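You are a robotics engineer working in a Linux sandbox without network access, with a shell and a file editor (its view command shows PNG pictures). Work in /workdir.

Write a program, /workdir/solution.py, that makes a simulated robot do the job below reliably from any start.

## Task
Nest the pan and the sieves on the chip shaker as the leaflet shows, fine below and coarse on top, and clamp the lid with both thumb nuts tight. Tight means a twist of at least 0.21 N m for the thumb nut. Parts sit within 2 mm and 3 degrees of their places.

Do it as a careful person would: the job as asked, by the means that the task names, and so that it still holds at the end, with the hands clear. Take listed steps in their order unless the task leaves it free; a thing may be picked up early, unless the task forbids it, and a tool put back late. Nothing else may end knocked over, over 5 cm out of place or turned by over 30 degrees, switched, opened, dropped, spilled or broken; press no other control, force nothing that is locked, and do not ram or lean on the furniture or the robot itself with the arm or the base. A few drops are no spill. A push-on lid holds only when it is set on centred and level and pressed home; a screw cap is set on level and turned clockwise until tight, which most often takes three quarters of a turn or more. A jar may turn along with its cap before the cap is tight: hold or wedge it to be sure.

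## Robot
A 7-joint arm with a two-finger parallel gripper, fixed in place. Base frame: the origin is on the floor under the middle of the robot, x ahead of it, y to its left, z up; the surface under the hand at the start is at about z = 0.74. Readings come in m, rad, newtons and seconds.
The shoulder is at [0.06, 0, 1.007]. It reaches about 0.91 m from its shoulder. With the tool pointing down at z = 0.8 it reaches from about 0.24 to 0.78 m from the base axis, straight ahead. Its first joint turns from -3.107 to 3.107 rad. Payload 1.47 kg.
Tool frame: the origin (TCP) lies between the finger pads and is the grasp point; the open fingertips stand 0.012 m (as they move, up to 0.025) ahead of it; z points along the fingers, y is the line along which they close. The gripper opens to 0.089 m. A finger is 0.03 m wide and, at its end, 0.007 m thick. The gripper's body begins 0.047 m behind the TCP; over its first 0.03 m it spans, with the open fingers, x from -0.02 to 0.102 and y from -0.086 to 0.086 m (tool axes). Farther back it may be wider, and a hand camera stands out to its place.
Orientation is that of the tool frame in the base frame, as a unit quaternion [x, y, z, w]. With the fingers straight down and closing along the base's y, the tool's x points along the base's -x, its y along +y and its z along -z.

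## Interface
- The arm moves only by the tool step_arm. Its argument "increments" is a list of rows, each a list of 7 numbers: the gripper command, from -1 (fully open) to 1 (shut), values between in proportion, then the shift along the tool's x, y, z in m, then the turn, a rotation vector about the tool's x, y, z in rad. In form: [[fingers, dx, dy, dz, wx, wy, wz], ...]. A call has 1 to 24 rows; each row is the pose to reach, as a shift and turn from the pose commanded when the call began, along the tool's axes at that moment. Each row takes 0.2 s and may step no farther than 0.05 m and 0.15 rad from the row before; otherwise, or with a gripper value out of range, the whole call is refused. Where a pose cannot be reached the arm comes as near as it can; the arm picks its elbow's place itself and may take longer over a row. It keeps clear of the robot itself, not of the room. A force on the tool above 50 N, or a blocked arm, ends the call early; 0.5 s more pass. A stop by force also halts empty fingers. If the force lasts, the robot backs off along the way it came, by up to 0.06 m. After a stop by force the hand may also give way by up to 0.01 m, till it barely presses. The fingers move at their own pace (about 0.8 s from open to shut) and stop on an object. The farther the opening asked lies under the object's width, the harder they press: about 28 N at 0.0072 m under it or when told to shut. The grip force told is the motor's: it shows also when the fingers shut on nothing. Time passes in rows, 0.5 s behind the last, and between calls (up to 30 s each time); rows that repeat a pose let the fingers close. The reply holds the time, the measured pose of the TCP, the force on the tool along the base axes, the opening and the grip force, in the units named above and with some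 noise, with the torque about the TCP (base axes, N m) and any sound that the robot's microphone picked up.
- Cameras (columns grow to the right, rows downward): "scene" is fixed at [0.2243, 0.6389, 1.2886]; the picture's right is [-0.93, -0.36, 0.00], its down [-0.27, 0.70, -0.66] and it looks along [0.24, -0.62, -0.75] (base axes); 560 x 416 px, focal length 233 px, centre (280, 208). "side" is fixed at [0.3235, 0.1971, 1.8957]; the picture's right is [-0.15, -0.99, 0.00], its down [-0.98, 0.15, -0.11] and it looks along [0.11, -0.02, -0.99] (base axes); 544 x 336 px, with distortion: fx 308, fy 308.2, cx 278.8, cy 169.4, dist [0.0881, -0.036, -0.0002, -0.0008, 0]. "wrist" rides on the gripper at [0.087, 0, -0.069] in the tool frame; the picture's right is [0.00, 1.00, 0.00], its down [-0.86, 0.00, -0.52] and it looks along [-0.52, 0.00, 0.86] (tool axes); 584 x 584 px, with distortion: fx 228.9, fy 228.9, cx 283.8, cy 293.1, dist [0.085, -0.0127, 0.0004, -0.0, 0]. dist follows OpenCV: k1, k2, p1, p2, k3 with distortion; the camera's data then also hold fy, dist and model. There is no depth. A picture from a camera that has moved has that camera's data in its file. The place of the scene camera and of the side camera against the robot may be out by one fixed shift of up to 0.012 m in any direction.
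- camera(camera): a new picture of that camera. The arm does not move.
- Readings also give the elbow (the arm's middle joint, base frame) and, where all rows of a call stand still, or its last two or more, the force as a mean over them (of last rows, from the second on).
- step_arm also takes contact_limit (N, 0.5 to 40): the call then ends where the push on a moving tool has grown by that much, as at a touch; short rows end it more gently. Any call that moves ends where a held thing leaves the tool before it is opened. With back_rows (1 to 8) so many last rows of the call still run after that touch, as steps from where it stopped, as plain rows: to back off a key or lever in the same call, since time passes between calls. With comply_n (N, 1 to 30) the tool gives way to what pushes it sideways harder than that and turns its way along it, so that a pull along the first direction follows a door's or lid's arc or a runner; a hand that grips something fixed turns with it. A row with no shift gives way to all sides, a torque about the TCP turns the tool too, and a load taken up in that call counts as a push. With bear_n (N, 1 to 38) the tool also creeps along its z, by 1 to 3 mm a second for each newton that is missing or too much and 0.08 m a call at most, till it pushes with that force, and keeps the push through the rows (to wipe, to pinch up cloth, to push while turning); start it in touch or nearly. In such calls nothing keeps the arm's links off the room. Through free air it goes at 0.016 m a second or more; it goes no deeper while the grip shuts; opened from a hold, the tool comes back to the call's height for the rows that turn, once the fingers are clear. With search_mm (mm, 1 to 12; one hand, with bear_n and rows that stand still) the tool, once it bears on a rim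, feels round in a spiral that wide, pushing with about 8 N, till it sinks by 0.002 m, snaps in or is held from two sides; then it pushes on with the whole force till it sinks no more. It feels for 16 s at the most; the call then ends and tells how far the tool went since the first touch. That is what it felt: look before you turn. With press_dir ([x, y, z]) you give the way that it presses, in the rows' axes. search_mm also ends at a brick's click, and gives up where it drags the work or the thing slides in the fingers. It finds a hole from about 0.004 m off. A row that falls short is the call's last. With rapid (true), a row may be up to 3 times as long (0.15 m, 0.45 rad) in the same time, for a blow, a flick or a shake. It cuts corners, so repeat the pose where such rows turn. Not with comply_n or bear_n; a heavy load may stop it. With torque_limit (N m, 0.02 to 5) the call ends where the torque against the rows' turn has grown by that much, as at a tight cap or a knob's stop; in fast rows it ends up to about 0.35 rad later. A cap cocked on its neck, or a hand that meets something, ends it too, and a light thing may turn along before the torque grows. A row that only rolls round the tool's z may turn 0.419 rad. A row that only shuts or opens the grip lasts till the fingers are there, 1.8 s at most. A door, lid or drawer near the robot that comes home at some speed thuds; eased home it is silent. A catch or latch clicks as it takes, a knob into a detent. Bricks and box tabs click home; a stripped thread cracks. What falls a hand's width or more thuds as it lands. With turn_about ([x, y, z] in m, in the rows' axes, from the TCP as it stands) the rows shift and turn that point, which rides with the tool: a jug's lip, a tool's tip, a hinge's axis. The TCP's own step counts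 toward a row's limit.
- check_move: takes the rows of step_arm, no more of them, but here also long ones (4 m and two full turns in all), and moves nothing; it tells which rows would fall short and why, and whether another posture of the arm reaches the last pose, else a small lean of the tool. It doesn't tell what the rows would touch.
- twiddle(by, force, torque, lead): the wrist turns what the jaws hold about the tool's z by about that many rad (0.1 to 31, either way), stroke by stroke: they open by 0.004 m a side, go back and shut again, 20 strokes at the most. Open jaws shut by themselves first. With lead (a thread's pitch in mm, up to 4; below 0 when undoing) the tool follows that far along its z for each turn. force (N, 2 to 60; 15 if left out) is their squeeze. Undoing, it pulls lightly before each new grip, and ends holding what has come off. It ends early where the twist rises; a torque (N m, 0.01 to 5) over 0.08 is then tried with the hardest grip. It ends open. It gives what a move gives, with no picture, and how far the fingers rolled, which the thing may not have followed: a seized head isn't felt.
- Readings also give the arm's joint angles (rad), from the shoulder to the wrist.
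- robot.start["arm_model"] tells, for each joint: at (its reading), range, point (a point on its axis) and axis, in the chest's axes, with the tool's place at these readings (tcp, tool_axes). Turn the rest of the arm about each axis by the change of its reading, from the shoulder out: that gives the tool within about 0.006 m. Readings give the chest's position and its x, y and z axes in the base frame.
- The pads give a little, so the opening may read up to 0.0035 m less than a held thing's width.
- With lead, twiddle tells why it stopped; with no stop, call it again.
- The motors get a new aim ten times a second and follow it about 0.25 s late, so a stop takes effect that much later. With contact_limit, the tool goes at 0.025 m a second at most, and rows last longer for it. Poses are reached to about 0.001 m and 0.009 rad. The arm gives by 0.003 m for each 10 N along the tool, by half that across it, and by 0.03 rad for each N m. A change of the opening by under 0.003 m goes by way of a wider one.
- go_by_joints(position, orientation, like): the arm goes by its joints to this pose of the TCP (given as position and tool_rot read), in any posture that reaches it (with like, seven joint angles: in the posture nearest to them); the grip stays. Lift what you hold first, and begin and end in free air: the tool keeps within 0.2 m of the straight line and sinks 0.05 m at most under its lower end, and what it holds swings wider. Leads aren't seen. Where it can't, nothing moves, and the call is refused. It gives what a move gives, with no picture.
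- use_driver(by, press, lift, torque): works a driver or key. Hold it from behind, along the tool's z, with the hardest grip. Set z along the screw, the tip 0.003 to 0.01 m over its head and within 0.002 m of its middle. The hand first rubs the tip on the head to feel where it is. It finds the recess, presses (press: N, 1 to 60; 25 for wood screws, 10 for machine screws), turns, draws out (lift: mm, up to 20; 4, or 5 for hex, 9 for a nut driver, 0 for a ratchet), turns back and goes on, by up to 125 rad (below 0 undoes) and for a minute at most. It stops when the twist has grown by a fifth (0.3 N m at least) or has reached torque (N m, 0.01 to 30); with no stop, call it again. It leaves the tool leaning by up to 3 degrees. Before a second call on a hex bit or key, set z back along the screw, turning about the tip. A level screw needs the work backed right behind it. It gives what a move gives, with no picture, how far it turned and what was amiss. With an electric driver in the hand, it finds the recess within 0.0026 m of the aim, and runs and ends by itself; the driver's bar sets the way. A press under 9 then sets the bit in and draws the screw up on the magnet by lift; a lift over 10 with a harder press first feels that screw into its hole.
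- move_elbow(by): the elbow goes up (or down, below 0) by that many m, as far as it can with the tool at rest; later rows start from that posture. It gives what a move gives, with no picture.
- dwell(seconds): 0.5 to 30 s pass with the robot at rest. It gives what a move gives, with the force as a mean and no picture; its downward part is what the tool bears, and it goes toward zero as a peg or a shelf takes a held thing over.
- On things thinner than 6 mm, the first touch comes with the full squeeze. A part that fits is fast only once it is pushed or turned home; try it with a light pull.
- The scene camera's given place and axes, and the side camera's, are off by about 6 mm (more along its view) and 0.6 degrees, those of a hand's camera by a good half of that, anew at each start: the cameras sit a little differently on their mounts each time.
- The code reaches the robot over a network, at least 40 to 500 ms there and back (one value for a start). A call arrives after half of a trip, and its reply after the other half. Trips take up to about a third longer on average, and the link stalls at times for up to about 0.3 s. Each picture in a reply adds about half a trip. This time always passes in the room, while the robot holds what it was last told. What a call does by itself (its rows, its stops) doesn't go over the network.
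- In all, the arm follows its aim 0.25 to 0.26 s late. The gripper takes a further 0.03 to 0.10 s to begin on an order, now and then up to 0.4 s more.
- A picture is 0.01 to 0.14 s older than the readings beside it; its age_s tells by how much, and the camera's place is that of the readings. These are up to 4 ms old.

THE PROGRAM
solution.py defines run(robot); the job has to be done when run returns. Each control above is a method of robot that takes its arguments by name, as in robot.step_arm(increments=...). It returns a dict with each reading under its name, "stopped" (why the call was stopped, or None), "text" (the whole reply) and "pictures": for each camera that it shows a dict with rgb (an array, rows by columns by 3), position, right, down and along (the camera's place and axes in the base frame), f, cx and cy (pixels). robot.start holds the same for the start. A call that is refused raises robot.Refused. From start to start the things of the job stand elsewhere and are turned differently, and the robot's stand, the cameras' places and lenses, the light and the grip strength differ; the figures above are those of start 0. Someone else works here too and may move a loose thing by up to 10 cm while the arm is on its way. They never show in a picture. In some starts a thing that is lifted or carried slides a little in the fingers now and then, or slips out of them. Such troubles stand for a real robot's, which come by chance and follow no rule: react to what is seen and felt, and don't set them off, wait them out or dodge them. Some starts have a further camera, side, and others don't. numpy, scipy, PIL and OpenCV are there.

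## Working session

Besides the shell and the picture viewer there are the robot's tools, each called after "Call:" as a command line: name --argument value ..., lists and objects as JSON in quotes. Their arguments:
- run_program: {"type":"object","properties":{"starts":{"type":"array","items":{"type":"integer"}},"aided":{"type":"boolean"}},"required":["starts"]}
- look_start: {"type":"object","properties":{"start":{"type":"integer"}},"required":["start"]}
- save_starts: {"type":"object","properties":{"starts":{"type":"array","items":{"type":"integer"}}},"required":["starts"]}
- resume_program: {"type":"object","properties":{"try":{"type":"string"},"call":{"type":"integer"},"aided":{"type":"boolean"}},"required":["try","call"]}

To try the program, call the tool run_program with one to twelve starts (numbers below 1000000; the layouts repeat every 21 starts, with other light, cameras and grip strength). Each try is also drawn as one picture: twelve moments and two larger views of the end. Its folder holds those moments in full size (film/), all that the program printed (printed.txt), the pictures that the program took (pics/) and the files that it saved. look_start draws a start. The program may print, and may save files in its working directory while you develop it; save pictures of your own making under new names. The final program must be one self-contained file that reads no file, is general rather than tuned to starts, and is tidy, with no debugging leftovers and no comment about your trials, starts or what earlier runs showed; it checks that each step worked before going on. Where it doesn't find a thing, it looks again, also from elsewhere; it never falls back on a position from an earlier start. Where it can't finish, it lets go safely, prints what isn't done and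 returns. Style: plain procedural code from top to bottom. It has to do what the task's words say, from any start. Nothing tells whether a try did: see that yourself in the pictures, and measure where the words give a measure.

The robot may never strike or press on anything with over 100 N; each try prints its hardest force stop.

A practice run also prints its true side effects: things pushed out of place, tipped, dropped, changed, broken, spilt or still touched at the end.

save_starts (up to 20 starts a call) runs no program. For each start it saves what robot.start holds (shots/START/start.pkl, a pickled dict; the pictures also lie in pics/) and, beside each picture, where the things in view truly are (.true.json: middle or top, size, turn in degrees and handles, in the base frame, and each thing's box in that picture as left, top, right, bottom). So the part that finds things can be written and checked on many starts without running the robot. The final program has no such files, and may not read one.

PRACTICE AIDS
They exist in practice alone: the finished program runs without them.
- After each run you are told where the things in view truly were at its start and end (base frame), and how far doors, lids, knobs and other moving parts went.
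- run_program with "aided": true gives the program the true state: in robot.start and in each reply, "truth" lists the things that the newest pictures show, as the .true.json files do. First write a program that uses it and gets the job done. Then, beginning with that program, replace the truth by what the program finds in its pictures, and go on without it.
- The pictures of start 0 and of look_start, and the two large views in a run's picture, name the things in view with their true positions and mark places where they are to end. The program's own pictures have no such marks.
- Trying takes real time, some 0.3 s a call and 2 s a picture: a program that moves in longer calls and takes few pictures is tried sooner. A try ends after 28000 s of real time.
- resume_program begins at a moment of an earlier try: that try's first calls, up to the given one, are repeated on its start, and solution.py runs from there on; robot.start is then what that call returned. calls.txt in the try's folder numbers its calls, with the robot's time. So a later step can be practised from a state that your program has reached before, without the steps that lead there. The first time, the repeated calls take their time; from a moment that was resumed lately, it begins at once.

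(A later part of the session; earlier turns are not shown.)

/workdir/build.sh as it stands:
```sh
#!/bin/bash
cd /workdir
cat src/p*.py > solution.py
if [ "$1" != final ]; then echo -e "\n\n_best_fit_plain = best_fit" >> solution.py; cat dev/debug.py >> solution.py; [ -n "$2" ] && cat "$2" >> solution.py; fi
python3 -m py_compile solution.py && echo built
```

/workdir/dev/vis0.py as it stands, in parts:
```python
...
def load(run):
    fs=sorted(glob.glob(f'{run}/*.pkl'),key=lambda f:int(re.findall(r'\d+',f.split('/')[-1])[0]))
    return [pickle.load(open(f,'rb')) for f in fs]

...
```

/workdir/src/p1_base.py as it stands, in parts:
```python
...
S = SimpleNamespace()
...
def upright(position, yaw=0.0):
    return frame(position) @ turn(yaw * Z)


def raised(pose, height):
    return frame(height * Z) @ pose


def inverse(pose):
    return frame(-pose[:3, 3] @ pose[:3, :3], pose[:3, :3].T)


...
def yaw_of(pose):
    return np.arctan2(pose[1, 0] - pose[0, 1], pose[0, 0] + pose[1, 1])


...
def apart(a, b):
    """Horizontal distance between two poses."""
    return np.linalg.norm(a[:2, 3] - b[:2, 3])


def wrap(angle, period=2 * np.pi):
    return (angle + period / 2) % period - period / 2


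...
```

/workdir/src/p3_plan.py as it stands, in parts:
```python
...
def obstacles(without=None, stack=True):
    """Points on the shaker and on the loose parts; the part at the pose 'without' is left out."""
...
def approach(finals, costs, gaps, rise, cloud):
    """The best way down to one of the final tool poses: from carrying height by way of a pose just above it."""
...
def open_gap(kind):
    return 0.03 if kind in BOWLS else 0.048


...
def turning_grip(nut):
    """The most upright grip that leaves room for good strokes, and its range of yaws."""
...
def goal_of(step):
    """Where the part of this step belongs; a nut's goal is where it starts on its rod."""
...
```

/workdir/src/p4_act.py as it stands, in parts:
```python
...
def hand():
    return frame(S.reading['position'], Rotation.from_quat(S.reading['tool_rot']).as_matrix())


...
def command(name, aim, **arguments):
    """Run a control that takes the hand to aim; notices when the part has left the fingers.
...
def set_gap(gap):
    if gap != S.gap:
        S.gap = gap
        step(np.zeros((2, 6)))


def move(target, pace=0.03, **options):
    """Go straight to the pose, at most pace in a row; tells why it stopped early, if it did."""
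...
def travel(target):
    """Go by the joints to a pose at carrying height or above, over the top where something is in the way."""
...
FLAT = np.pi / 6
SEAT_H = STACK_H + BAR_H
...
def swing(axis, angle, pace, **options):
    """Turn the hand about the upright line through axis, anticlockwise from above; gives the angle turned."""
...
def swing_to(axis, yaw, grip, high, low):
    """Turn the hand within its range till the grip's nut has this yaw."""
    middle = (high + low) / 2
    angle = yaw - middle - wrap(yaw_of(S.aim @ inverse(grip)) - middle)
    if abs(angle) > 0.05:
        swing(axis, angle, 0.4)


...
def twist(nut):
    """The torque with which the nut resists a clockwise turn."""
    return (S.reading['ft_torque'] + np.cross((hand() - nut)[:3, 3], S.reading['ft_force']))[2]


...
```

Call:
run_program --starts '[0,3,5,6,8,10,2,7,12,15]' --aided true

```text
start 0: the program ran to its end; ended at 539 s after 285 calls; force stops 0; side effects: none; picture: runs/016_start0/film.png
truly, at the start (base frame, m): chip shaker middle [0.674, 0.108, 0.844], turned 137.0 degrees; catch pan middle [0.679, -0.118, 0.761], turned -83.0 degrees; fine sieve middle [0.409, 0.519, 0.761], turned 47.0 degrees; medium sieve middle [0.64, -0.309, 0.761], turned -22.0 degrees; coarse sieve middle [0.728, 0.378, 0.761], turned -45.0 degrees; clamp lid middle [0.53, 0.349, 0.755], turned -14.0 degrees; thumb nut middle [0.493, 0.047, 0.748], turned -170.0 degrees; thumb nut middle [0.385, -0.18, 0.748], turned -145.0 degrees
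truly, at the end (base frame, m): chip shaker middle [0.674, 0.108, 0.844], turned 137.0 degrees; catch pan middle [0.674, 0.109, 0.807], turned -124.0 degrees; fine sieve middle [0.675, 0.108, 0.841], turned -27.0 degrees; medium sieve middle [0.674, 0.108, 0.875], turned 9.0 degrees; coarse sieve middle [0.675, 0.108, 0.909], turned -133.0 degrees; clamp lid middle [0.674, 0.109, 0.945], turned -42.0 degrees; thumb nut middle [0.5, 0.307, 0.748], turned -165.0 degrees; thumb nut middle [0.385, -0.18, 0.748], turned -145.0 degrees
Not done: the nut could not be brought to its place
end t 539.1 views 71 cpu 52

start 3: the program ran to its end; ended at 831 s after 461 calls; force stops 0; side effects: none; picture: runs/016_start3/film.png
truly, at the start (base frame, m): chip shaker middle [0.678, -0.291, 0.844], turned 101.0 degrees; catch pan middle [0.397, -0.44, 0.761], turned 130.0 degrees; fine sieve middle [0.635, 0.22, 0.761], turned -12.0 degrees; medium sieve middle [0.643, -0.588, 0.761], turned -147.0 degrees; coarse sieve middle [0.63, -0.011, 0.761], turned 159.0 degrees; clamp lid middle [0.354, -0.014, 0.755], turned -160.0 degrees; thumb nut middle [0.407, -0.218, 0.748], turned 36.0 degrees; thumb nut middle [0.454, -0.136, 0.748], turned 168.0 degrees
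truly, at the end (base frame, m): chip shaker middle [0.678, -0.291, 0.844], turned 101.0 degrees; catch pan middle [0.679, -0.291, 0.807], turned 112.0 degrees; fine sieve middle [0.679, -0.292, 0.841], turned -89.0 degrees; medium sieve middle [0.679, -0.292, 0.875], turned -46.0 degrees; coarse sieve middle [0.678, -0.292, 0.909], turned -172.0 degrees; clamp lid middle [0.679, -0.292, 0.945], turned -79.0 degrees; thumb nut middle [0.693, -0.362, 0.944], turned 69.0 degrees; thumb nut middle [0.664, -0.221, 0.944], turned 176.0 degrees; leaflet middle [0.89, -0.311, 0.873], turned -92.0 degrees
end t 831.0 views 59 cpu 54

start 5: the program ran to its end; ended at 744 s after 365 calls; force stops 0; side effects: none; picture: runs/016_start5/film.png
truly, at the start (base frame, m): chip shaker middle [0.509, -0.169, 0.844], turned -166.0 degrees; catch pan middle [0.746, -0.393, 0.761], turned 178.0 degrees; fine sieve middle [0.584, 0.0, 0.761], turned -2.0 degrees; medium sieve middle [0.69, -0.59, 0.761], turned -137.0 degrees; coarse sieve middle [0.751, -0.003, 0.761], turned -158.0 degrees; clamp lid middle [0.384, 0.049, 0.755], turned 93.0 degrees; thumb nut middle [0.37, -0.309, 0.748], turned -35.0 degrees; thumb nut middle [0.32, -0.405, 0.748], turned -169.0 degrees
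truly, at the end (base frame, m): chip shaker middle [0.509, -0.168, 0.844], turned -166.0 degrees; catch pan middle [0.508, -0.169, 0.807], turned -46.0 degrees; fine sieve middle [0.509, -0.168, 0.841], turned 160.0 degrees; medium sieve middle [0.51, -0.169, 0.875], turned 177.0 degrees; coarse sieve middle [0.51, -0.169, 0.909], turned 172.0 degrees; clamp lid middle [0.508, -0.17, 0.945], turned 14.0 degrees; thumb nut middle [0.579, -0.151, 0.944], turned 108.0 degrees; thumb nut middle [0.439, -0.186, 0.944], turned -174.0 degrees
end t 743.8 views 55 cpu 41

start 6: the program ran to its end; ended at 199 s after 104 calls; force stops 0; side effects: none; picture: runs/016_start6/film.png
truly, at the start (base frame, m): chip shaker middle [0.623, -0.205, 0.844], turned -80.0 degrees; catch pan middle [0.311, -0.328, 0.761], turned -79.0 degrees; fine sieve middle [0.727, 0.136, 0.761], turned -13.0 degrees; medium sieve middle [0.689, -0.515, 0.761], turned -81.0 degrees; coarse sieve middle [0.732, -0.003, 0.761], turned -103.0 degrees; clamp lid middle [0.393, -0.03, 0.755], turned 148.0 degrees; thumb nut middle [0.424, -0.154, 0.748], turned 176.0 degrees; thumb nut middle [0.767, -0.307, 0.748], turned -64.0 degrees
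truly, at the end (base frame, m): chip shaker middle [0.623, -0.205, 0.844], turned -80.0 degrees; catch pan middle [0.622, -0.207, 0.811], turned -128.0 degrees; fine sieve middle [0.727, 0.136, 0.761], turned -13.0 degrees; medium sieve middle [0.689, -0.515, 0.761], turned -81.0 degrees; coarse sieve middle [0.732, -0.003, 0.761], turned -103.0 degrees; clamp lid middle [0.393, -0.03, 0.755], turned 148.0 degrees; thumb nut middle [0.424, -0.154, 0.748], turned 176.0 degrees; thumb nut middle [0.468, -0.406, 0.748], turned -45.0 degrees
Not done: the pan could not be brought to its place
end t 198.8 views 26 cpu 43

start 8: the program ran to its end; ended at 761 s after 431 calls; force stops 0; side effects: none; picture: runs/016_start8/film.png
truly, at the start (base frame, m): chip shaker middle [0.383, -0.402, 0.844], turned 13.0 degrees; catch pan middle [0.641, -0.284, 0.761], turned 140.0 degrees; fine sieve middle [0.739, 0.166, 0.761], turned -25.0 degrees; medium sieve middle [0.727, -0.569, 0.761], turned -114.0 degrees; coarse sieve middle [0.683, -0.06, 0.761], turned -51.0 degrees; clamp lid middle [0.446, 0.041, 0.755], turned -100.0 degrees; thumb nut middle [0.463, -0.19, 0.748], turned 102.0 degrees; thumb nut middle [0.576, -0.146, 0.748], turned 10.0 degrees
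truly, at the end (base frame, m): chip shaker middle [0.383, -0.402, 0.844], turned 13.0 degrees; catch pan middle [0.384, -0.402, 0.807], turned -146.0 degrees; fine sieve middle [0.384, -0.402, 0.841], turned -57.0 degrees; medium sieve middle [0.384, -0.402, 0.875], turned -177.0 degrees; coarse sieve middle [0.385, -0.402, 0.909], turned -95.0 degrees; clamp lid middle [0.384, -0.403, 0.945], turned -167.0 degrees; thumb nut middle [0.453, -0.386, 0.944], turned -158.0 degrees; thumb nut middle [0.313, -0.418, 0.944], turned -96.0 degrees
end t 761.2 views 64 cpu 77

start 10: the program ran to its end; ended at 249 s after 162 calls; force stops 0; side effects: none; picture: runs/016_start10/film.png
truly, at the start (base frame, m): chip shaker middle [0.678, -0.11, 0.844], turned -13.0 degrees; catch pan middle [0.711, -0.284, 0.761], turned 63.0 degrees; fine sieve middle [0.7, 0.247, 0.761], turned -70.0 degrees; medium sieve middle [0.662, -0.5, 0.761], turned -75.0 degrees; coarse sieve middle [0.7, 0.101, 0.761], turned 5.0 degrees; clamp lid middle [0.484, 0.269, 0.755], turned 119.0 degrees; thumb nut middle [0.519, -0.32, 0.748], turned 40.0 degrees; thumb nut middle [0.42, -0.241, 0.748], turned 120.0 degrees
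truly, at the end (base frame, m): chip shaker middle [0.678, -0.11, 0.844], turned -13.0 degrees; catch pan middle [0.678, -0.11, 0.807], turned 6.0 degrees; fine sieve middle [0.678, -0.111, 0.841], turned -129.0 degrees; medium sieve middle [0.679, -0.111, 0.875], turned 21.0 degrees; coarse sieve middle [0.679, -0.109, 0.909], turned -23.0 degrees; clamp lid middle [0.68, -0.11, 0.945], turned 167.0 degrees; thumb nut middle [0.504, -0.325, 0.755], turned 108.0 degrees; thumb nut middle [0.42, -0.241, 0.748], turned 120.0 degrees
Not done: the nut does not stay where it is seen
end t 241.0 views 52 cpu 41

start 2: the program ran to its end; ended at 658 s after 353 calls; force stops 0; side effects: none; picture: runs/016_start2/film.png
truly, at the start (base frame, m): chip shaker middle [0.47, -0.367, 0.844], turned 175.0 degrees; catch pan middle [0.649, -0.476, 0.761], turned 88.0 degrees; fine sieve middle [0.603, 0.085, 0.761], turned -95.0 degrees; medium sieve middle [0.503, -0.677, 0.761], turned -3.0 degrees; coarse sieve middle [0.763, -0.075, 0.761], turned -119.0 degrees; clamp lid middle [0.343, -0.129, 0.755], turned 69.0 degrees; thumb nut middle [0.616, -0.311, 0.748], turned -163.0 degrees; thumb nut middle [0.424, -0.537, 0.748], turned -74.0 degrees
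truly, at the end (base frame, m): chip shaker middle [0.47, -0.367, 0.844], turned 175.0 degrees; catch pan middle [0.471, -0.368, 0.807], turned 37.0 degrees; fine sieve middle [0.471, -0.367, 0.841], turned -132.0 degrees; medium sieve middle [0.47, -0.367, 0.875], turned -69.0 degrees; coarse sieve middle [0.47, -0.368, 0.909], turned -169.0 degrees; clamp lid middle [0.469, -0.368, 0.945], turned -5.0 degrees; thumb nut middle [0.541, -0.373, 0.944], turned -122.0 degrees; thumb nut middle [0.398, -0.361, 0.944], turned -53.0 degrees
end t 658.0 views 58 cpu 50

start 7: the program ran to its end; ended at 760 s after 382 calls; force stops 0; side effects: none; picture: runs/016_start7/film.png
truly, at the start (base frame, m): chip shaker middle [0.412, -0.489, 0.844], turned -137.0 degrees; catch pan middle [0.292, -0.636, 0.761], turned -156.0 degrees; fine sieve middle [0.564, -0.559, 0.761], turned 59.0 degrees; medium sieve middle [0.099, -0.575, 0.761], turned -131.0 degrees; coarse sieve middle [0.665, -0.291, 0.761], turned -177.0 degrees; clamp lid middle [0.424, -0.203, 0.755], turned -41.0 degrees; thumb nut middle [0.332, -0.382, 0.748], turned 134.0 degrees; thumb nut middle [0.238, -0.369, 0.748], turned -134.0 degrees
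truly, at the end (base frame, m): chip shaker middle [0.412, -0.489, 0.844], turned -137.0 degrees; catch pan middle [0.412, -0.49, 0.807], turned -53.0 degrees; fine sieve middle [0.413, -0.489, 0.841], turned 87.0 degrees; medium sieve middle [0.413, -0.489, 0.875], turned -147.0 degrees; coarse sieve middle [0.413, -0.489, 0.909], turned 123.0 degrees; clamp lid middle [0.412, -0.49, 0.945], turned -137.0 degrees; thumb nut middle [0.464, -0.44, 0.944], turned -72.0 degrees; thumb nut middle [0.36, -0.538, 0.944], turned -162.0 degrees; leaflet middle [0.718, -0.694, 0.873], turned -139.0 degrees
end t 759.7 views 62 cpu 55

start 12: the program ran to its end; ended at 616 s after 322 calls; force stops 0; side effects: none; picture: runs/016_start12/film.png
truly, at the start (base frame, m): chip shaker middle [0.552, -0.224, 0.844], turned -170.0 degrees; catch pan middle [0.804, -0.38, 0.761], turned -112.0 degrees; fine sieve middle [0.678, 0.267, 0.761], turned -38.0 degrees; medium sieve middle [0.5, -0.41, 0.761], turned -15.0 degrees; coarse sieve middle [0.732, 0.063, 0.761], turned -17.0 degrees; clamp lid middle [0.484, 0.049, 0.755], turned -23.0 degrees; thumb nut middle [0.701, -0.305, 0.748], turned -42.0 degrees; thumb nut middle [0.576, -0.51, 0.748], turned 31.0 degrees
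truly, at the end (base frame, m): chip shaker middle [0.552, -0.224, 0.844], turned -170.0 degrees; catch pan middle [0.553, -0.224, 0.807], turned 19.0 degrees; fine sieve middle [0.553, -0.224, 0.841], turned -73.0 degrees; medium sieve middle [0.553, -0.224, 0.875], turned -6.0 degrees; coarse sieve middle [0.555, -0.224, 0.909], turned -52.0 degrees; clamp lid middle [0.552, -0.225, 0.945], turned -170.0 degrees; thumb nut middle [0.623, -0.212, 0.944], turned 78.0 degrees; thumb nut middle [0.481, -0.236, 0.944], turned -21.0 degrees
end t 615.8 views 49 cpu 36

start 15: the program ran to its end; ended at 1027 s after 493 calls; force stops 0; side effects: none; picture: runs/016_start15/film.png
truly, at the start (base frame, m): chip shaker middle [0.663, -0.147, 0.844], turned 13.0 degrees; catch pan middle [0.67, -0.407, 0.761], turned -5.0 degrees; fine sieve middle [0.647, 0.218, 0.761], turned 4.0 degrees; medium sieve middle [0.434, -0.34, 0.761], turned 102.0 degrees; coarse sieve middle [0.628, 0.043, 0.761], turned 92.0 degrees; clamp lid middle [0.439, 0.112, 0.755], turned -32.0 degrees; thumb nut middle [0.47, -0.105, 0.748], turned 8.0 degrees; thumb nut middle [0.573, -0.279, 0.748], turned -119.0 degrees
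truly, at the end (base frame, m): chip shaker middle [0.663, -0.147, 0.844], turned 12.0 degrees; catch pan middle [0.664, -0.147, 0.807], turned 100.0 degrees; fine sieve middle [0.665, -0.147, 0.841], turned -27.0 degrees; medium sieve middle [0.666, -0.147, 0.875], turned 145.0 degrees; coarse sieve middle [0.666, -0.147, 0.909], turned 76.0 degrees; clamp lid middle [0.663, -0.148, 0.945], turned -167.0 degrees; thumb nut middle [0.592, -0.163, 0.944], turned -134.0 degrees; thumb nut middle [0.733, -0.131, 0.944], turned -25.0 degrees; leaflet middle [0.939, -0.114, 0.873], turned -88.0 degrees
end t 1026.8 views 62 cpu 45
```

```bash
cd /workdir; awk '/> start_nut/{c++} c==1' runs/016_start0/trace.txt | cut -c1-230 | head -60; grep -c "> start_nut" runs/016_start0/trace.txt
```

```text
 307.9 #165   > start_nut [5]
 307.9 #165    > bring [5]
 307.9 #165     > set_aside []
 310.4 #166      go_b 0  <0.4997 0.3058 1.0272 y30.0 t0.1 v> e [1.0, -1.1, -0.6] F [1.3, -0.1, -0.7] M [0.01, -0.01, 0.02] g 0.0285  
 310.4 #167      look 42  thumb nut[0.5, 0.306, 1.01]y-136.0t0
 310.4 #167      < best_fit  = [<0.4998 0.3054 1.0008 y29.5 t1.1>, 0.8360]
 310.4 #167      load [-0.0005  0.      0.0271] axis [ 0.  0. -1.] True
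 314.9 #168      step 10  <0.4988 0.3065 0.7852 y30.0 t0.1 v> e [0.1, -0.4, 0.3] F [-0.3, 0.5, -0.7] M [-0.01, 0.0, -0.02] g 0.0285  
 318.3 #169      step 14 {'contact_limit': 3} <0.4992 0.3078 0.7649 y30.0 t0.1 v> e [0.5, 0.9, 4.0] F [-0.2, -0.2, 1.0] M [-0.01, 0.02, -0.03] g 0.0285 stopped in row 13: the force on the tool changed b 
 319.9 #170      step 2  <0.4992 0.3078 0.7649 y30.0 t0.1 v> e [-0.0, -0.0, 0.3] F [-1.0, 0.3, 1.0] M [0.0, 0.0, 0.0] g 0.0482  mean force: [0.14, -0.13, 0.01]
 321.8 #171      step 5  <0.4991 0.3072 0.8157 y30.0 t0.1 v> e [-0.1, -0.6, 1.1] F [0.2, 0.3, 0.6] M [0.01, -0.02, 0.02] g 0.0482  
 321.8 #171    ! bring Lost()
 321.8 #171   ! start_nut Lost()
 321.8 #171  ! fit_part Lost()
 321.8 #171  > get_clear [nut]
 324.5 #172   step 9  <0.4990 0.3060 1.0285 y30.0 t0.1 v> e [-0.2, -1.8, 0.7] F [-0.2, 0.2, 0.3] M [0.02, 0.03, -0.03] g 0.0482  
 324.5 #172  > fit_part [5]
 324.5 #172   > fetch [nut, <0.7269 0.0588 0.9408 y-42.9 t0.0>, <0.7269 0.0588 0.9408 y-42.9 t0.0>]
 324.5 #172    > locate [nut, <0.7269 0.0588 0.9408 y-42.9 t0.0>, <0.7269 0.0588 0.9408 y-42.9 t0.0>]
 324.5 #172     < choose_grip [nut, <0.4983 0.3067 0.7378 y30.0 t0.0>, <0.7269 0.0588 0.9408 y-42.9 t0.0>] = way(<0.4983 0.3067 0.7640 y30.0 t0.0 v> c0.024)
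 324.5 #173     look 43  thumb nut[0.5, 0.308, 0.748]y-136.0t0
 324.5 #173     < note_parts  = [[nut, <0.4990 0.3074 0.7378 y6.1 t0.0>], [nut, <0.3841 -0.1832 0.7378 y2.6 t0.0>]]
 324.5 #173    < locate  = <0.4990 0.3074 0.7378 y6.1 t0.0>
 324.5 #173    < choose_grip [nut, <0.4990 0.3074 0.7378 y6.1 t0.0>, <0.7269 0.0588 0.9408 y-42.9 t0.0>] = way(<0.4990 0.3074 0.7640 y36.1 t0.0 v> c0.024)
 324.5 #173    > grasp [nut, <0.4990 0.3074 0.7378 y6.1 t0.0>, way(<0.4990 0.3074 0.7640 y36.1 t0.0 v> c0.024)]
 327.2 #174     go_b 0  <0.4990 0.3076 1.0283 y36.3 t0.1 v> e [-0.0, 0.2, 0.5] F [-0.5, 0.1, -0.6] M [0.01, 0.0, 0.0] g 0.0482  
 329.7 #175     step 8  <0.4989 0.3072 0.8198 y36.1 t0.1 v> e [-0.1, -0.2, 0.8] F [-0.2, -0.1, -0.1] M [-0.02, 0.0, 0.04] g 0.0482  
 329.7 #176     look 44 
 329.7 #176     < best_fit  = [<0.4990 0.3076 0.7378 y25.2 t0.0>, 0.7912]
 332.1 #177     step 4  <0.4993 0.3075 0.7998 y55.0 t0.1 v> e [0.3, -0.1, 0.8] F [1.1, 0.2, 0.2] M [0.0, -0.01, 0.01] g 0.0482  
 334.8 #178     step 9 {'contact_limit': 4} <0.4990 0.3075 0.7645 y55.0 t0.1 v> e [0.0, -0.1, 0.5] F [0.5, 0.0, -1.2] M [-0.04, 0.02, 0.02] g 0.0482  
 336.5 #179     step 2  <0.4988 0.3079 0.7650 y54.9 t0.0 v> e [-0.2, 0.3, 1.0] F [-0.4, 0.7, 1.9] M [0.06, 0.06, -0.03] g 0.0291  mean force: [-0.52, 0.52, 0.82]
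 338.4 #180     step 5  <0.4990 0.3074 0.8191 y54.9 t0.1 v> e [0.0, -0.2, 0.1] F [0.1, 0.5, -0.3] M [0.01, -0.03, 0.02] g 0.0291  
 338.4 #181     look 45  thumb nut[0.499, 0.308, 0.802]y-137.0t0
 338.4 #181     < best_fit  = [<0.4995 0.3080 0.7926 y57.7 t1.2>, 0.8499]
 338.4 #181     load [-0.0002  0.      0.0272] axis [ 0.  0. -1.] True
 341.5 #182     step 8  <0.4987 0.3068 1.0289 y36.1 t0.2 v> e [-0.3, -0.6, 1.1] F [-0.4, -0.6, -0.7] M [-0.03, 0.03, -0.01] g 0.0291  
8
```

```bash
cd /workdir; for s in 2 3 5 7 8 12 15; do echo -n "$s: "; grep " twist " runs/016_start$s/trace.txt | awk '{printf "%s ", $NF}'; echo; done; grep -il "crack" runs/016*/trace.txt; grep -h -i "sound" runs/016*/trace.txt | cut -c1-260 | head
```

```text
2: 
3: 0.171 0.17 -0.01 0.298 0.139 0.1 -0.03 0.32 0.08 0.059 0.33 0.12 0.11 0.11 0.23 0.09 -0.101 0.14 0.27 0.02 0.05 0.29 0.2 0.12 0.23 0.23 0.129 0.079 0.22 0.19 0.18 -0.02 0.139 0.3 0.04 0.15 0.141 0.129 0.12 0.27 0.28 0.09 -0.031 0.34 0.319 
5: 
7: 
8: 0.21 0.16 0.018 0.23 0.09 0.101 0.22 0.32 0.1 0.05 0.221 0.19 0.04 -0.01 0.31 0.139 0.101 -0.05 0.369 0.25 0.12 0.08 0.13 0.21 0.11 0.209 0.25 0.04 0.09 0.21 0.258 0.14 0.21 0.253 0.089 0.299 0.08 0.13 -0.09 0.35 0.281 0.121 0.121 0.451 0.261 
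12: 
15: 0.182 0.082 0.403 0.274 0.163 0.163 0.392 0.285 0.191 0.424 0.312 0.192 0.302 0.361 0.271 0.294 0.446 0.286 0.122 0.354 0.415 0.33 0.217 0.425 0.336 0.183 0.215 0.334 0.233 0.114 0.506 0.32 0.189 0.208 0.319 0.274 0.263 0.361 0.349 0.177 0.258 0.367 0.208 0.119 0.388 
```

```bash
cd /workdir; for s in 15 3; do awk '/> tighten/{p=1} /STRIP/{p=0} p' runs/016_start$s/trace.txt | grep "torque_limit\|tighten\|look" | sed -E "s/ e \[[^]]*\]//; s/<0\.[0-9]+ -?0\.[0-9]+ /</; s/\{'torque_limit': (0\.[0-9]{1,2})[0-9]*\}/L\1/; s/stopped in row ([0-9]+).*/STOP\1/" | cut -c1-150 | head -64; done
```

```text
 743.7 #364  > tighten [<0.9355 y19.2 t0.0>]
 752.9 #367    step 24 L0.37 <0.9620 y-25.5 t0.3 v> F [-3.2, 1.3, 0.5] M [-0.04, -0.07, 0.05] g 0.0287  
 757.3 #368    step 18 L0.30 <0.9618 y-100.9 t0.2 v> F [-3.0, 0.1, 0.4] M [0.03, -0.06, 0.05] g 0.0287  
 769.9 #373    step 24 L0.36 <0.9610 y-25.7 t0.4 v> F [-3.9, 0.1, 0.7] M [0.03, -0.1, 0.05] g 0.029  
 774.7 #374    step 18 L0.30 <0.9609 y-100.6 t0.3 v> F [-2.8, 1.1, 1.2] M [-0.01, -0.1, 0.2] g 0.029  
 787.8 #379    step 24 L0.36 <0.9606 y10.3 t0.3 v> F [0.0, 1.1, 0.1] M [-0.01, -0.03, -0.07] g 0.0295 STOP17
 796.2 #380    step 24 L0.42 <0.9605 y-93.9 t0.4 v> F [-3.7, -1.3, 2.0] M [0.06, -0.1, 0.09] g 0.0301  
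 797.5 #381    step 3 L0.27 <0.9606 y-100.3 t0.4 v> F [-3.9, 0.2, 0.4] M [0.07, -0.08, 0.22] g 0.0295  
 806.3 #386    step 24 L0.40 <0.9604 y67.0 t0.2 v> F [1.2, 0.7, 1.5] M [0.07, -0.03, -0.12] g 0.0289 STOP4
 815.5 #387    step 24 L0.48 <0.9602 y-37.3 t0.4 v> F [-0.9, -2.1, 0.6] M [-0.04, -0.05, 0.29] g 0.0296  
 817.7 #388    step 15 L0.1 <0.9602 y-62.8 t0.0 v> F [1.9, -1.8, -0.5] M [-0.11, 0.16, 0.08] g 0.0292 STOP8
 818.8 #389    step 10 L0.27 <0.9602 y-63.0 t0.0 v> F [-0.1, -0.4, -0.3] M [0.02, 0.01, 0.01] g 0.0292 STOP2
 820.1 #391    look 59  medium sieve[0.664, -0.148, 0.875]y145.0t0 coarse sieve[0.664, -0.148, 0.909]y76.0t0 clamp lid[0.662, -0.148, 0.945]y-167.0t1 
 820.1 #391  < tighten  = <0.9331 y-63.0 t0.0>
 820.1 #391  > tighten [<0.9355 y-22.2 t0.0>]
 837.7 #398    step 24 L0.24 <0.9626 y-67.1 t5.9 v> F [3.9, -2.5, -0.9] M [0.04, 0.02, 0.11] g 0.0291  
 839.2 #399    step 4 L0.24 <0.9629 y-79.6 t5.7 v> F [1.1, -2.8, -0.5] M [-0.04, 0.28, 0.01] g 0.0291  
 848.3 #403    step 24 L0.30 <0.9626 y23.1 t5.3 v> F [0.1, -0.6, 1.3] M [-0.04, 0.03, -0.02] g 0.0294 STOP6
 855.1 #404    step 24 L0.37 <0.9627 y-79.8 t5.3 v> F [-5.2, -1.8, 3.0] M [0.01, 0.06, 0.09] g 0.0293  
 871.9 #409    step 24 L0.23 <0.9623 y-64.8 t5.9 v> F [0.2, -1.9, 0.8] M [0.06, 0.1, 0.07] g 0.0294  
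 874.5 #410    step 5 L0.29 <0.9622 y-79.6 t5.8 v> F [3.3, -3.3, 0.1] M [-0.09, 0.14, 0.11] g 0.0294  
 889.1 #414    step 24 L0.29 <0.9623 y-56.7 t6.1 v> F [3.3, -1.2, -0.4] M [-0.01, 0.23, 0.05] g 0.029 STOP23
 890.2 #415    step 7 L0.30 <0.9622 y-57.1 t6.0 v> F [-0.3, 0.8, -0.1] M [-0.05, 0.06, -0.05] g 0.029 STOP2
 891.8 #417    look 60  medium sieve[0.665, -0.148, 0.875]y145.0t0 thumb nut[0.592, -0.163, 0.944]y-115.0t0 thumb nut[0.733, -0.131, 0.944]y-39.0t0
 891.8 #417  < tighten  = <0.9339 y-57.1 t0.0>
 891.8 #417  > tighten [<0.9331 y-63.0 t0.0>]
 907.1 #425    step 24 L0.41 <0.9602 y78.2 t0.3 v> F [0.1, -0.8, 0.4] M [-0.04, -0.05, -0.21] g 0.0294 STOP4
 915.1 #426    step 24 L0.56 <0.9603 y-26.2 t0.4 v> F [0.2, 0.6, 0.2] M [0.01, 0.01, 0.14] g 0.0294  
 916.1 #427    step 16 L0.22 <0.9603 y-27.5 t0.4 v> F [0.3, 0.3, 0.7] M [-0.01, 0.0, -0.26] g 0.0287 STOP2
 922.5 #428    step 16 L0.62 <0.9603 y-91.6 t0.3 v> F [-1.6, -2.6, 0.6] M [0.01, -0.08, 0.47] g 0.0293  
 930.3 #433    step 24 L0.34 <0.9604 y87.2 t0.2 v> F [1.1, -0.2, 0.5] M [0.02, -0.01, -0.05] g 0.0293 STOP2
 931.5 #434    step 24 L0.41 <0.9601 y83.4 t0.3 v> F [1.7, -0.5, -1.2] M [0.02, -0.07, 0.03] g 0.0294 STOP3
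 932.9 #436    look 61  medium sieve[0.665, -0.147, 0.875]y145.0t0 coarse sieve[0.665, -0.147, 0.909]y76.0t0 thumb nut[0.592, -0.162, 0.944]y-132.0t0
 932.9 #436  < tighten  = <0.9325 y83.4 t0.0>
 597.6 #335  > tighten [<0.9363 y16.5 t0.0>]
 605.6 #338    step 24 L0.36 <0.9622 y-28.5 t0.1 v> F [-1.1, 0.3, 0.3] M [-0.03, 0.01, -0.02] g 0.0288  
 610.5 #339    step 18 L0.37 <0.9619 y-103.4 t0.2 v> F [0.9, -0.3, -0.6] M [-0.07, -0.06, -0.01] g 0.0288  
 622.5 #344    step 24 L0.35 <0.9613 y-28.5 t0.2 v> F [5.5, -1.3, -0.6] M [-0.01, 0.02, 0.01] g 0.0291  
 627.9 #345    step 18 L0.34 <0.9612 y-102.9 t0.2 v> F [3.4, -2.9, 0.4] M [0.02, 0.06, 0.21] g 0.0291  
 634.8 #350    step 24 L0.29 <0.9614 y72.6 t0.2 v> F [0.9, -0.4, 0.4] M [-0.01, -0.01, -0.13] g 0.029 STOP3
 643.0 #351    step 24 L0.49 <0.9612 y-31.6 t0.3 v> F [-2.1, -2.1, 0.7] M [-0.05, -0.01, 0.28] g 0.0298  
 645.1 #352    step 17 L0.1 <0.9612 y-58.4 t0.1 v> F [-2.3, 0.1, 0.2] M [0.01, -0.13, -0.03] g 0.0292 STOP8
 646.0 #353    step 11 L0.38 <0.9612 y-60.5 t0.2 v> F [0.1, -0.4, -0.4] M [-0.07, 0.18, 0.12] g 0.0292 STOP2
 647.2 #355    look 56  fine sieve[0.679, -0.291, 0.841]y-89.0t0 medium sieve[0.679, -0.291, 0.875]y-45.0t0 coarse sieve[0.679, -0.291, 0.909]y-171.0t
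 647.2 #355  < tighten  = <0.9346 y-60.5 t0.0>
 647.2 #355  > tighten [<0.9363 y-55.7 t0.0>]
 661.6 #362    step 21 L0.39 <0.9663 y-86.9 t22.9 v> F [0.7, 0.4, 0.0] M [-0.02, 0.08, 0.08] g 0.0292  
 672.9 #366    step 21 L0.39 <0.9664 y-86.5 t23.0 v> F [1.2, 0.5, 1.8] M [0.03, 0.02, 0.17] g 0.0294  
 687.3 #371    step 21 L0.35 <0.9656 y-86.4 t23.0 v> F [0.4, -1.2, -2.4] M [0.02, 0.14, 0.21] g 0.0289  
 695.9 #375    step 21 L0.35 <0.9656 y-10.5 t23.2 v> F [1.6, -1.4, 1.4] M [0.03, -0.04, -0.11] g 0.0287 STOP4
 701.2 #376    step 18 L0.46 <0.9651 y-86.5 t23.5 v> F [-1.9, -1.9, 0.4] M [-0.07, 0.18, 0.21] g 0.0295  
 709.3 #380    step 21 L0.29 <0.9653 y-20.5 t23.1 v> F [2.6, -1.0, 0.8] M [0.0, 0.04, -0.08] g 0.0287 STOP7
 714.2 #381    step 16 L0.44 <0.9652 y-85.9 t23.1 v> F [1.0, -2.1, 0.3] M [-0.05, 0.29, 0.25] g 0.0293  
 726.4 #385    step 21 L0.48 <0.9647 y-86.4 t23.3 v> F [-1.0, -1.1, -0.4] M [0.0, -0.06, 0.08] g 0.0297  
 734.7 #390    step 21 L0.32 <0.9648 y-10.0 t23.3 v> F [-0.9, 1.0, 2.0] M [0.2, -0.05, 0.06] g 0.0294 STOP5
 735.6 #391    step 18 L0.30 <0.9648 y-11.1 t23.3 v> F [0.2, 0.4, 0.2] M [0.09, -0.05, 0.02] g 0.0294 STOP2
 736.8 #393    look 57  coarse sieve[0.678, -0.292, 0.909]y-172.0t0 thumb nut[0.693, -0.362, 0.944]y68.0t0
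 736.8 #393  < tighten  = <0.9344 y-11.1 t0.0>
 736.8 #393  > tighten [<0.9346 y-60.5 t0.0>]
 747.9 #400    step 24 L0.26 <0.9607 y59.0 t0.3 v> F [2.3, 0.0, -0.3] M [-0.06, -0.08, 0.09] g 0.0293 STOP2
 748.8 #401    step 24 L0.27 <0.9606 y57.4 t0.1 v> F [-1.0, 0.0, 0.8] M [0.1, 0.18, 0.09] g 0.0295 STOP2
 750.0 #403    look 58 
 750.0 #403  < tighten  = <0.9346 y57.4 t0.0>
```

```bash
cd /workdir; cat > t19.py <<'EOF'
import pickle,glob,sys
for r in sys.argv[1:]:
    print(r)
    for f in sorted(glob.glob(r+'/v*.pkl'))[-6:]:
        d=pickle.load(open(f,'rb'))
        print(f[-8:],d['state']['t'],[(t['name'][6:],t['centre'],t['yaw'],t['tilt']) for t in d['truth'] if t['name'] in('thumb nut','clamp lid','chip shaker')])
print(d['truth'][-1])
EOF
python3 t19.py runs/016_start15 runs/016_start3 runs/016_start8 | cut -c1-260; sed -n '/#415 /,/#425 /p' runs/016_start15/trace.txt | cut -c1-200
```

```text
runs/016_start15
v056.pkl 600.1 [('haker', [0.663, -0.147, 0.844], 13.0, 0), ('lid', [0.661, -0.146, 0.945], -167.0, 0), ('nut', [0.47, -0.105, 0.802], 9.0, 1), ('nut', [0.733, -0.131, 0.945], -100.0, 0)]
v057.pkl 605.4 [('haker', [0.663, -0.147, 0.844], 13.0, 0), ('lid', [0.661, -0.146, 0.945], -167.0, 0), ('nut', [0.593, -0.162, 1.011], 76.0, 1), ('nut', [0.733, -0.131, 0.945], -100.0, 0)]
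v058.pkl 607.4 [('haker', [0.663, -0.147, 0.844], 13.0, 0), ('lid', [0.661, -0.146, 0.945], -167.0, 0), ('nut', [0.593, -0.162, 0.967], 76.0, 1), ('nut', [0.733, -0.131, 0.945], -100.0, 0)]
v059.pkl 820.1 [('haker', [0.663, -0.147, 0.844], 13.0, 0), ('lid', [0.662, -0.148, 0.945], -167.0, 1), ('nut', [0.592, -0.163, 0.943], -133.0, 1), ('nut', [0.733, -0.131, 0.945], -89.0, 0)]
v060.pkl 891.8 [('haker', [0.663, -0.147, 0.844], 13.0, 0), ('lid', [0.662, -0.148, 0.945], -168.0, 0), ('nut', [0.592, -0.163, 0.944], -115.0, 0), ('nut', [0.733, -0.131, 0.944], -39.0, 0)]
v061.pkl 932.9 [('haker', [0.663, -0.147, 0.844], 12.0, 0), ('lid', [0.662, -0.148, 0.945], -168.0, 0), ('nut', [0.592, -0.162, 0.944], -132.0, 0), ('nut', [0.733, -0.131, 0.944], -34.0, 0)]
runs/016_start3
v053.pkl 478.8 [('haker', [0.678, -0.291, 0.844], 101.0, 0), ('lid', [0.68, -0.292, 0.945], -79.0, 0), ('nut', [0.693, -0.362, 0.945], -10.0, 0), ('nut', [0.453, -0.136, 0.804], 168.0, 1)]
v054.pkl 484.3 [('haker', [0.678, -0.291, 0.844], 101.0, 0), ('lid', [0.68, -0.292, 0.945], -79.0, 0), ('nut', [0.693, -0.362, 0.945], -10.0, 0), ('nut', [0.665, -0.221, 1.012], -75.0, 1)]
v055.pkl 485.8 [('haker', [0.678, -0.291, 0.844], 101.0, 0), ('lid', [0.68, -0.292, 0.945], -79.0, 0), ('nut', [0.693, -0.362, 0.945], -10.0, 0), ('nut', [0.665, -0.221, 0.967], -75.0, 1)]
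v056.pkl 647.2 [('haker', [0.678, -0.291, 0.844], 101.0, 0), ('lid', [0.679, -0.292, 0.945], -78.0, 0), ('nut', [0.693, -0.362, 0.945], -9.0, 0), ('nut', [0.664, -0.221, 0.944], -161.0, 0)]
v057.pkl 736.8 [('haker', [0.678, -0.291, 0.844], 101.0, 0), ('lid', [0.679, -0.292, 0.945], -79.0, 0), ('nut', [0.693, -0.362, 0.944], 68.0, 0), ('nut', [0.664, -0.221, 0.944], -161.0, 0)]
v058.pkl 750.0 [('haker', [0.678, -0.291, 0.844], 101.0, 0), ('lid', [0.679, -0.292, 0.945], -79.0, 0), ('nut', [0.693, -0.362, 0.944], 68.0, 0), ('nut', [0.664, -0.221, 0.944], -162.0, 0)]
runs/016_start8
v058.pkl 412.6 [('haker', [0.383, -0.402, 0.844], 13.0, 0), ('lid', [0.384, -0.403, 0.945], -167.0, 0), ('nut', [0.454, -0.386, 0.945], 127.0, 0), ('nut', [0.577, -0.145, 0.804], 9.0, 0)]
v059.pkl 418.0 [('haker', [0.383, -0.402, 0.844], 13.0, 0), ('lid', [0.384, -0.403, 0.945], -167.0, 0), ('nut', [0.454, -0.386, 0.945], 127.0, 0), ('nut', [0.313, -0.418, 1.013], 65.0, 0)]
v060.pkl 419.4 [('haker', [0.383, -0.402, 0.844], 13.0, 0), ('lid', [0.384, -0.403, 0.945], -167.0, 0), ('nut', [0.454, -0.386, 0.945], 127.0, 0), ('nut', [0.314, -0.417, 0.967], 65.0, 0)]
v061.pkl 571.0 [('haker', [0.383, -0.402, 0.844], 13.0, 0), ('lid', [0.383, -0.403, 0.945], -167.0, 0), ('nut', [0.454, -0.386, 0.945], 128.0, 0), ('nut', [0.313, -0.418, 0.944], -24.0, 0)]
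v062.pkl 666.8 [('haker', [0.383, -0.402, 0.844], 13.0, 0), ('lid', [0.383, -0.403, 0.945], -167.0, 0), ('nut', [0.454, -0.386, 0.944], -160.0, 0), ('nut', [0.313, -0.418, 0.944], -23.0, 0)]
v063.pkl 682.1 [('haker', [0.383, -0.402, 0.844], 13.0, 0), ('lid', [0.383, -0.403, 0.945], -167.0, 0), ('nut', [0.454, -0.386, 0.944], -160.0, 0), ('nut', [0.313, -0.418, 0.944], -49.0, 0)]
{'name': 'thumb nut', 'centre': [0.313, -0.418, 0.944], 'size': [0.03, 0.03, 0.016], 'yaw': -49.0, 'tilt': 0, 'foot_top_z': [0.936, 0.952]}
 890.2 #415    step 7 {'torque_limit': 0.30987872483288276} <0.7331 -0.1313 0.9622 y-57.1 t6.0 v> e [0.2, -0.3, -0.3] F [-0.3, 0.8, -0.1] M [-0.05, 0.06, -0.05] g 0.029 stopped in row 2: the torque gr
 891.8 #416    step 2  <0.7331 -0.1313 0.9622 y-57.1 t6.0 v> e [-0.0, 0.1, -0.0] F [0.1, 0.1, 0.2] M [-0.01, -0.01, 0.01] g 0.0443  mean force: [-0.08, 0.15, -0.01]
 891.8 #416   < stroke  = [<0.7335 -0.1316 0.9339 y-57.1 t0.0>, True]
 891.8 #417    look 60  medium sieve[0.665, -0.148, 0.875]y145.0t0 thumb nut[0.592, -0.163, 0.944]y-115.0t0 thumb nut[0.733, -0.131, 0.944]y-39.0t0
 891.8 #417    < best_fit  = [<0.7335 -0.1316 0.9364 y-54.3 t0.0>, 0.7737]
 891.8 #417   < see_nut  = [<0.7335 -0.1316 0.9364 y-54.3 t0.0>, 0.7737]
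 891.8 #417  < tighten  = <0.7335 -0.1316 0.9339 y-57.1 t0.0>
 891.8 #417  > tighten [<0.5930 -0.1629 0.9331 y-63.0 t0.0>]
 891.8 #417   < turning_grip  = [<0.0000 0.0000 0.0262 y0.0 t0.0 v>, 1.6031, -2.1969]
 894.0 #418   step 4  <0.7335 -0.1312 0.9920 y-57.1 t6.0 v> e [0.4, 0.2, -0.2] F [-0.1, 0.0, 0.1] M [-0.01, 0.01, 0.0] g 0.0443  
 895.4 #419   step 3  <0.7327 -0.1313 1.0298 y-57.3 t9.7 v> e [-0.4, 0.1, 0.8] F [0.6, 0.3, 0.5] M [0.02, 0.02, -0.01] g 0.0443  
 899.4 #420   go_b 0  <0.5927 -0.1628 1.0284 y91.8 t0.1 v> e [-0.3, 0.1, -0.6] F [-0.8, 0.4, -0.2] M [-0.03, -0.02, -0.04] g 0.0443  
 900.8 #421   step 3  <0.5928 -0.1627 0.9792 y91.7 t0.1 v> e [-0.2, 0.2, -0.1] F [-0.8, -0.8, -0.5] M [-0.02, -0.02, 0.02] g 0.0443  
 902.9 #422   step 7 {'contact_limit': 4} <0.5924 -0.1626 0.9591 y91.7 t0.1 v> e [-0.6, 0.3, -0.2] F [0.1, -0.5, -0.7] M [0.01, 0.0, 0.04] g 0.0443  
 902.9 #422   > stroke [<0.5930 -0.1629 0.9331 y-63.0 t0.0>, [<0.0000 0.0000 0.0262 y0.0 t0.0 v>, 1.6031, -2.1969], 3.1416, 0.0800, 0.3600]
 904.1 #423    step 2  <0.5924 -0.1628 0.9595 y87.1 t0.2 v> e [-0.6, 0.1, 0.2] F [0.2, 0.3, 0.0] M [-0.01, 0.02, 0.01] g 0.0443  
 905.7 #424    step 2  <0.5925 -0.1626 0.9608 y87.0 t0.2 v> e [-0.5, 0.3, 1.5] F [-2.5, 0.8, 5.9] M [0.01, 0.01, -0.06] g 0.0297  mean force: [-2.1, 0.36, 2.6]
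 907.1 #425    step 24 {'torque_limit': 0.41967992965015216} <0.5925 -0.1620 0.9602 y78.2 t0.3 v> e [-0.5, 0.9, 0.9] F [0.1, -0.8, 0.4] M [-0.04, -0.05, -0.21] g 0.0294 stopped in row 4: the torque gr
```

```bash
cd /workdir; grep -n "> tighten" runs/016_start12/trace.txt | cut -c1-120; ls runs/016_start12/v04*.pkl | tail -5; cat > dev/ex9.py <<'EOF'

def nut_truth():
    r = S.robot.camera(camera='wrist')
    out = {}
    for t in r['truth']:
        if t['name'] == 'thumb nut':
            i = int(np.argmin([np.linalg.norm(np.array(t['centre'][:2]) - goal_of(k)[:2, 3]) for k in (5, 6)]))
            out[i] = t
        if t['name'] == 'clamp lid': out['lid'] = t
    return out
def brief(T): return ' '.join(f"{k}:{t['yaw']:.0f}/{t['centre'][2]}/t{t['tilt']}" for k, t in sorted(T.items(), key=str))
def goto_nut(i):
    nut = goal_of(5 + i); nut[2, 3] = S.table + SEAT_H
    turning = turning_grip(nut); grip, high, low = turning
    if apart(hand(), nut) > 0.03:
        way = approach((upright(nut[:3, 3], high) @ grip)[None], np.zeros(1), [open_gap('nut')], 0.03, obstacles(stack=False))
        travel(way.hover); move(raised(way.final, 0.02)); move(way.final, 0.004, contact_limit=4)
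    return nut, turning
def probe(i, n, size=0.2, stop=9):
    nut, turning = goto_nut(i); grip, high, low = turning
    T = nut_truth()
    start = high - (high - np.radians(T[i]['yaw'] - 15)) % FLAT
    nut = upright(nut[:3, 3], start)
    swing_to(nut[:3, 3], start, *turning); move(nut @ grip); set_gap(0)
    print('nut', i, 'grip', S.reading['finger_gap'], S.reading['gripper_force'], round(twist(nut), 2), brief(T))
    y0, h0, line = T[i]['yaw'], start, []
    for j in range(n):
        swing(nut[:3, 3], -size, 0.05); T = nut_truth()
        dh, dn = -np.degrees(wrap(yaw_of(hand() @ inverse(grip)) - h0 + 1.5) - 1.5), -((T[i]['yaw'] - y0 + 270) % 360 - 270)
        line.append(f"{dh:.0f}/{dn:.0f}:{twist(nut):.2f}g{S.reading['finger_gap'] * 1e4 - 290:.0f}")
        if twist(nut) > stop: break
    print('  ', ' '.join(line))
    set_gap(0.044)
    print('   open', brief(nut_truth()))
def run(robot):
    d = _pickle.load(open('/workdir/runs/016_start12/v046.pkl', 'rb'))
    for k, v in d['S'].items(): setattr(S, k, v)
    S.robot, S.reading, S.gap, S.held = robot, robot.start, 0.044, None
    S.aim = hand()
    print(brief(nut_truth()))
    for i in (1, 0, 1, 0, 1, 0):
        probe(i, 14)
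    for k in range(4):
        command('dwell', S.aim, seconds=30); print('dwell', brief(nut_truth()))
EOF
./build.sh dbg dev/ex9.py
```

```text
487: 469.6 #262  > tighten [<0.4813 -0.2356 0.9353 y-22.1 t0.0>]
524: 530.6 #286  > tighten [<0.6233 -0.2117 0.9353 y16.2 t0.0>]
558: 590.4 #309  > tighten [<0.4813 -0.2356 0.9334 y59.7 t0.0>]
runs/016_start12/v044.pkl
runs/016_start12/v045.pkl
runs/016_start12/v046.pkl
runs/016_start12/v047.pkl
runs/016_start12/v048.pkl
built
```

Call:
resume_program --try "016_start12" --call 262 --aided true

```text
start 12: the program ran to its end; ended at 862 s after 232 calls; force stops 0; side effects: none; picture: runs/017_start12/film.png
truly, at the start (base frame, m): chip shaker middle [0.552, -0.224, 0.844], turned -170.0 degrees; catch pan middle [0.804, -0.38, 0.761], turned -112.0 degrees; fine sieve middle [0.678, 0.267, 0.761], turned -38.0 degrees; medium sieve middle [0.5, -0.41, 0.761], turned -15.0 degrees; coarse sieve middle [0.732, 0.063, 0.761], turned -17.0 degrees; clamp lid middle [0.484, 0.049, 0.755], turned -23.0 degrees; thumb nut middle [0.701, -0.305, 0.748], turned -42.0 degrees; thumb nut middle [0.576, -0.51, 0.748], turned 31.0 degrees
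truly, at the end (base frame, m): chip shaker middle [0.552, -0.224, 0.844], turned -170.0 degrees; catch pan middle [0.552, -0.224, 0.807], turned 19.0 degrees; fine sieve middle [0.553, -0.224, 0.841], turned -73.0 degrees; medium sieve middle [0.554, -0.224, 0.875], turned -6.0 degrees; coarse sieve middle [0.555, -0.224, 0.909], turned -50.0 degrees; clamp lid middle [0.553, -0.225, 0.945], turned -170.0 degrees; thumb nut middle [0.623, -0.212, 0.944], turned 19.0 degrees; thumb nut middle [0.481, -0.236, 0.944], turned 105.0 degrees; leaflet middle [0.982, -0.056, 0.873], turned -94.0 degrees
lid:-170/0.945/t0 0:2/0.945/t0 1:83/0.945/t0
nut 1 grip 0.0291 28.1 -0.02 lid:-170/0.945/t0 0:2/0.945/t0 1:83/0.945/t0
   11/11:0.02g1 23/23:0.06g1 34/34:0.06g1 46/46:0.07g1 57/57:-0.00g1 69/69:0.01g1 80/80:0.02g1 92/91:0.07g1 103/103:0.11g1 114/114:0.05g1 126/126:0.05g1 137/137:0.05g1 149/149:-0.00g1 160/160:0.09g1
   open lid:-170/0.945/t0 0:2/0.945/t0 1:-77/0.944/t0
nut 0 grip 0.0287 27.8 0.03 lid:-170/0.945/t0 0:2/0.945/t0 1:-77/0.944/t0
   11/11:0.06g-3 23/22:0.09g-3 34/34:0.08g-3 46/45:0.07g-3 57/57:-0.00g-3 69/68:-0.02g-3 80/80:0.07g-3 92/91:0.09g-3 103/103:0.07g-3 114/114:0.11g-3 126/125:0.06g-3 137/137:0.08g-3 149/148:0.06g-3 160/160:0.03g-3
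   open lid:-170/0.945/t0 0:-158/0.944/t0 1:-77/0.944/t0
nut 1 grip 0.029 28.1 0.02 lid:-170/0.945/t0 0:-158/0.944/t0 1:-77/0.944/t0
   11/11:0.07g0 23/23:0.10g0 34/34:0.04g0 46/45:0.01g0 57/57:0.04g0 69/68:0.07g0 80/80:0.03g0 91/91:0.04g0 103/103:0.06g0 114/114:0.07g0 126/126:0.05g0 137/137:0.01g0 149/149:0.05g0 160/160:0.06g0
   open lid:-170/0.945/t0 0:-158/0.944/t0 1:123/0.944/t0
nut 0 grip 0.0289 28.1 0.02 lid:-170/0.945/t0 0:-158/0.944/t0 1:123/0.944/t0
   11/11:0.04g-1 23/23:-0.00g-1 34/34:0.01g-1 46/45:0.02g-1 57/57:0.03g-1 69/68:0.06g-1 80/80:0.04g-1 91/91:0.08g-1 103/103:0.11g-1 114/114:0.07g-1 126/125:0.18g-1 137/136:0.13g-1 148/146:0.30g4 160/156:0.20g4
   open lid:-170/0.945/t0 0:46/0.944/t0 1:123/0.944/t0
nut 1 grip 0.0289 28.2 0.05 lid:-170/0.945/t0 0:46/0.944/t0 1:123/0.944/t0
   11/-0:0.19g7 23/-0:0.07g7 34/1:0.32g0 45/1:0.16g7 57/1:-0.14g3 68/1:0.21g5 80/2:0.14g5 91/2:0.25g-2 103/10:0.21g1 114/17:0.29g4 126/17:0.07g4 137/17:0.13g-2 148/18:0.26g6 160/18:0.05g6
   open lid:-170/0.945/t0 0:46/0.944/t0 1:105/0.944/t0
nut 0 grip 0.0288 27.7 0.04 lid:-170/0.945/t0 0:46/0.944/t0 1:105/0.944/t0
   11/-0:0.21g7 23/-0:0.03g7 34/-0:0.23g3 46/-0:0.12g10 57/-0:0.03g5 68/4:0.11g5 80/12:0.29g5 91/13:0.15g5 103/13:0.16g-1 114/20:0.29g2 126/23:0.16g9 137/23:-0.05g-1 149/25:0.27g-1 160/27:0.14g10
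   open lid:-170/0.945/t0 0:19/0.944/t0 1:105/0.944/t0
dwell lid:-170/0.945/t0 0:19/0.944/t0 1:105/0.944/t0
dwell lid:-170/0.945/t0 0:19/0.944/t0 1:105/0.944/t0
dwell lid:-170/0.945/t0 0:19/0.944/t0 1:105/0.944/t0
dwell lid:-170/0.945/t0 0:19/0.944/t0 1:105/0.944/t0
```

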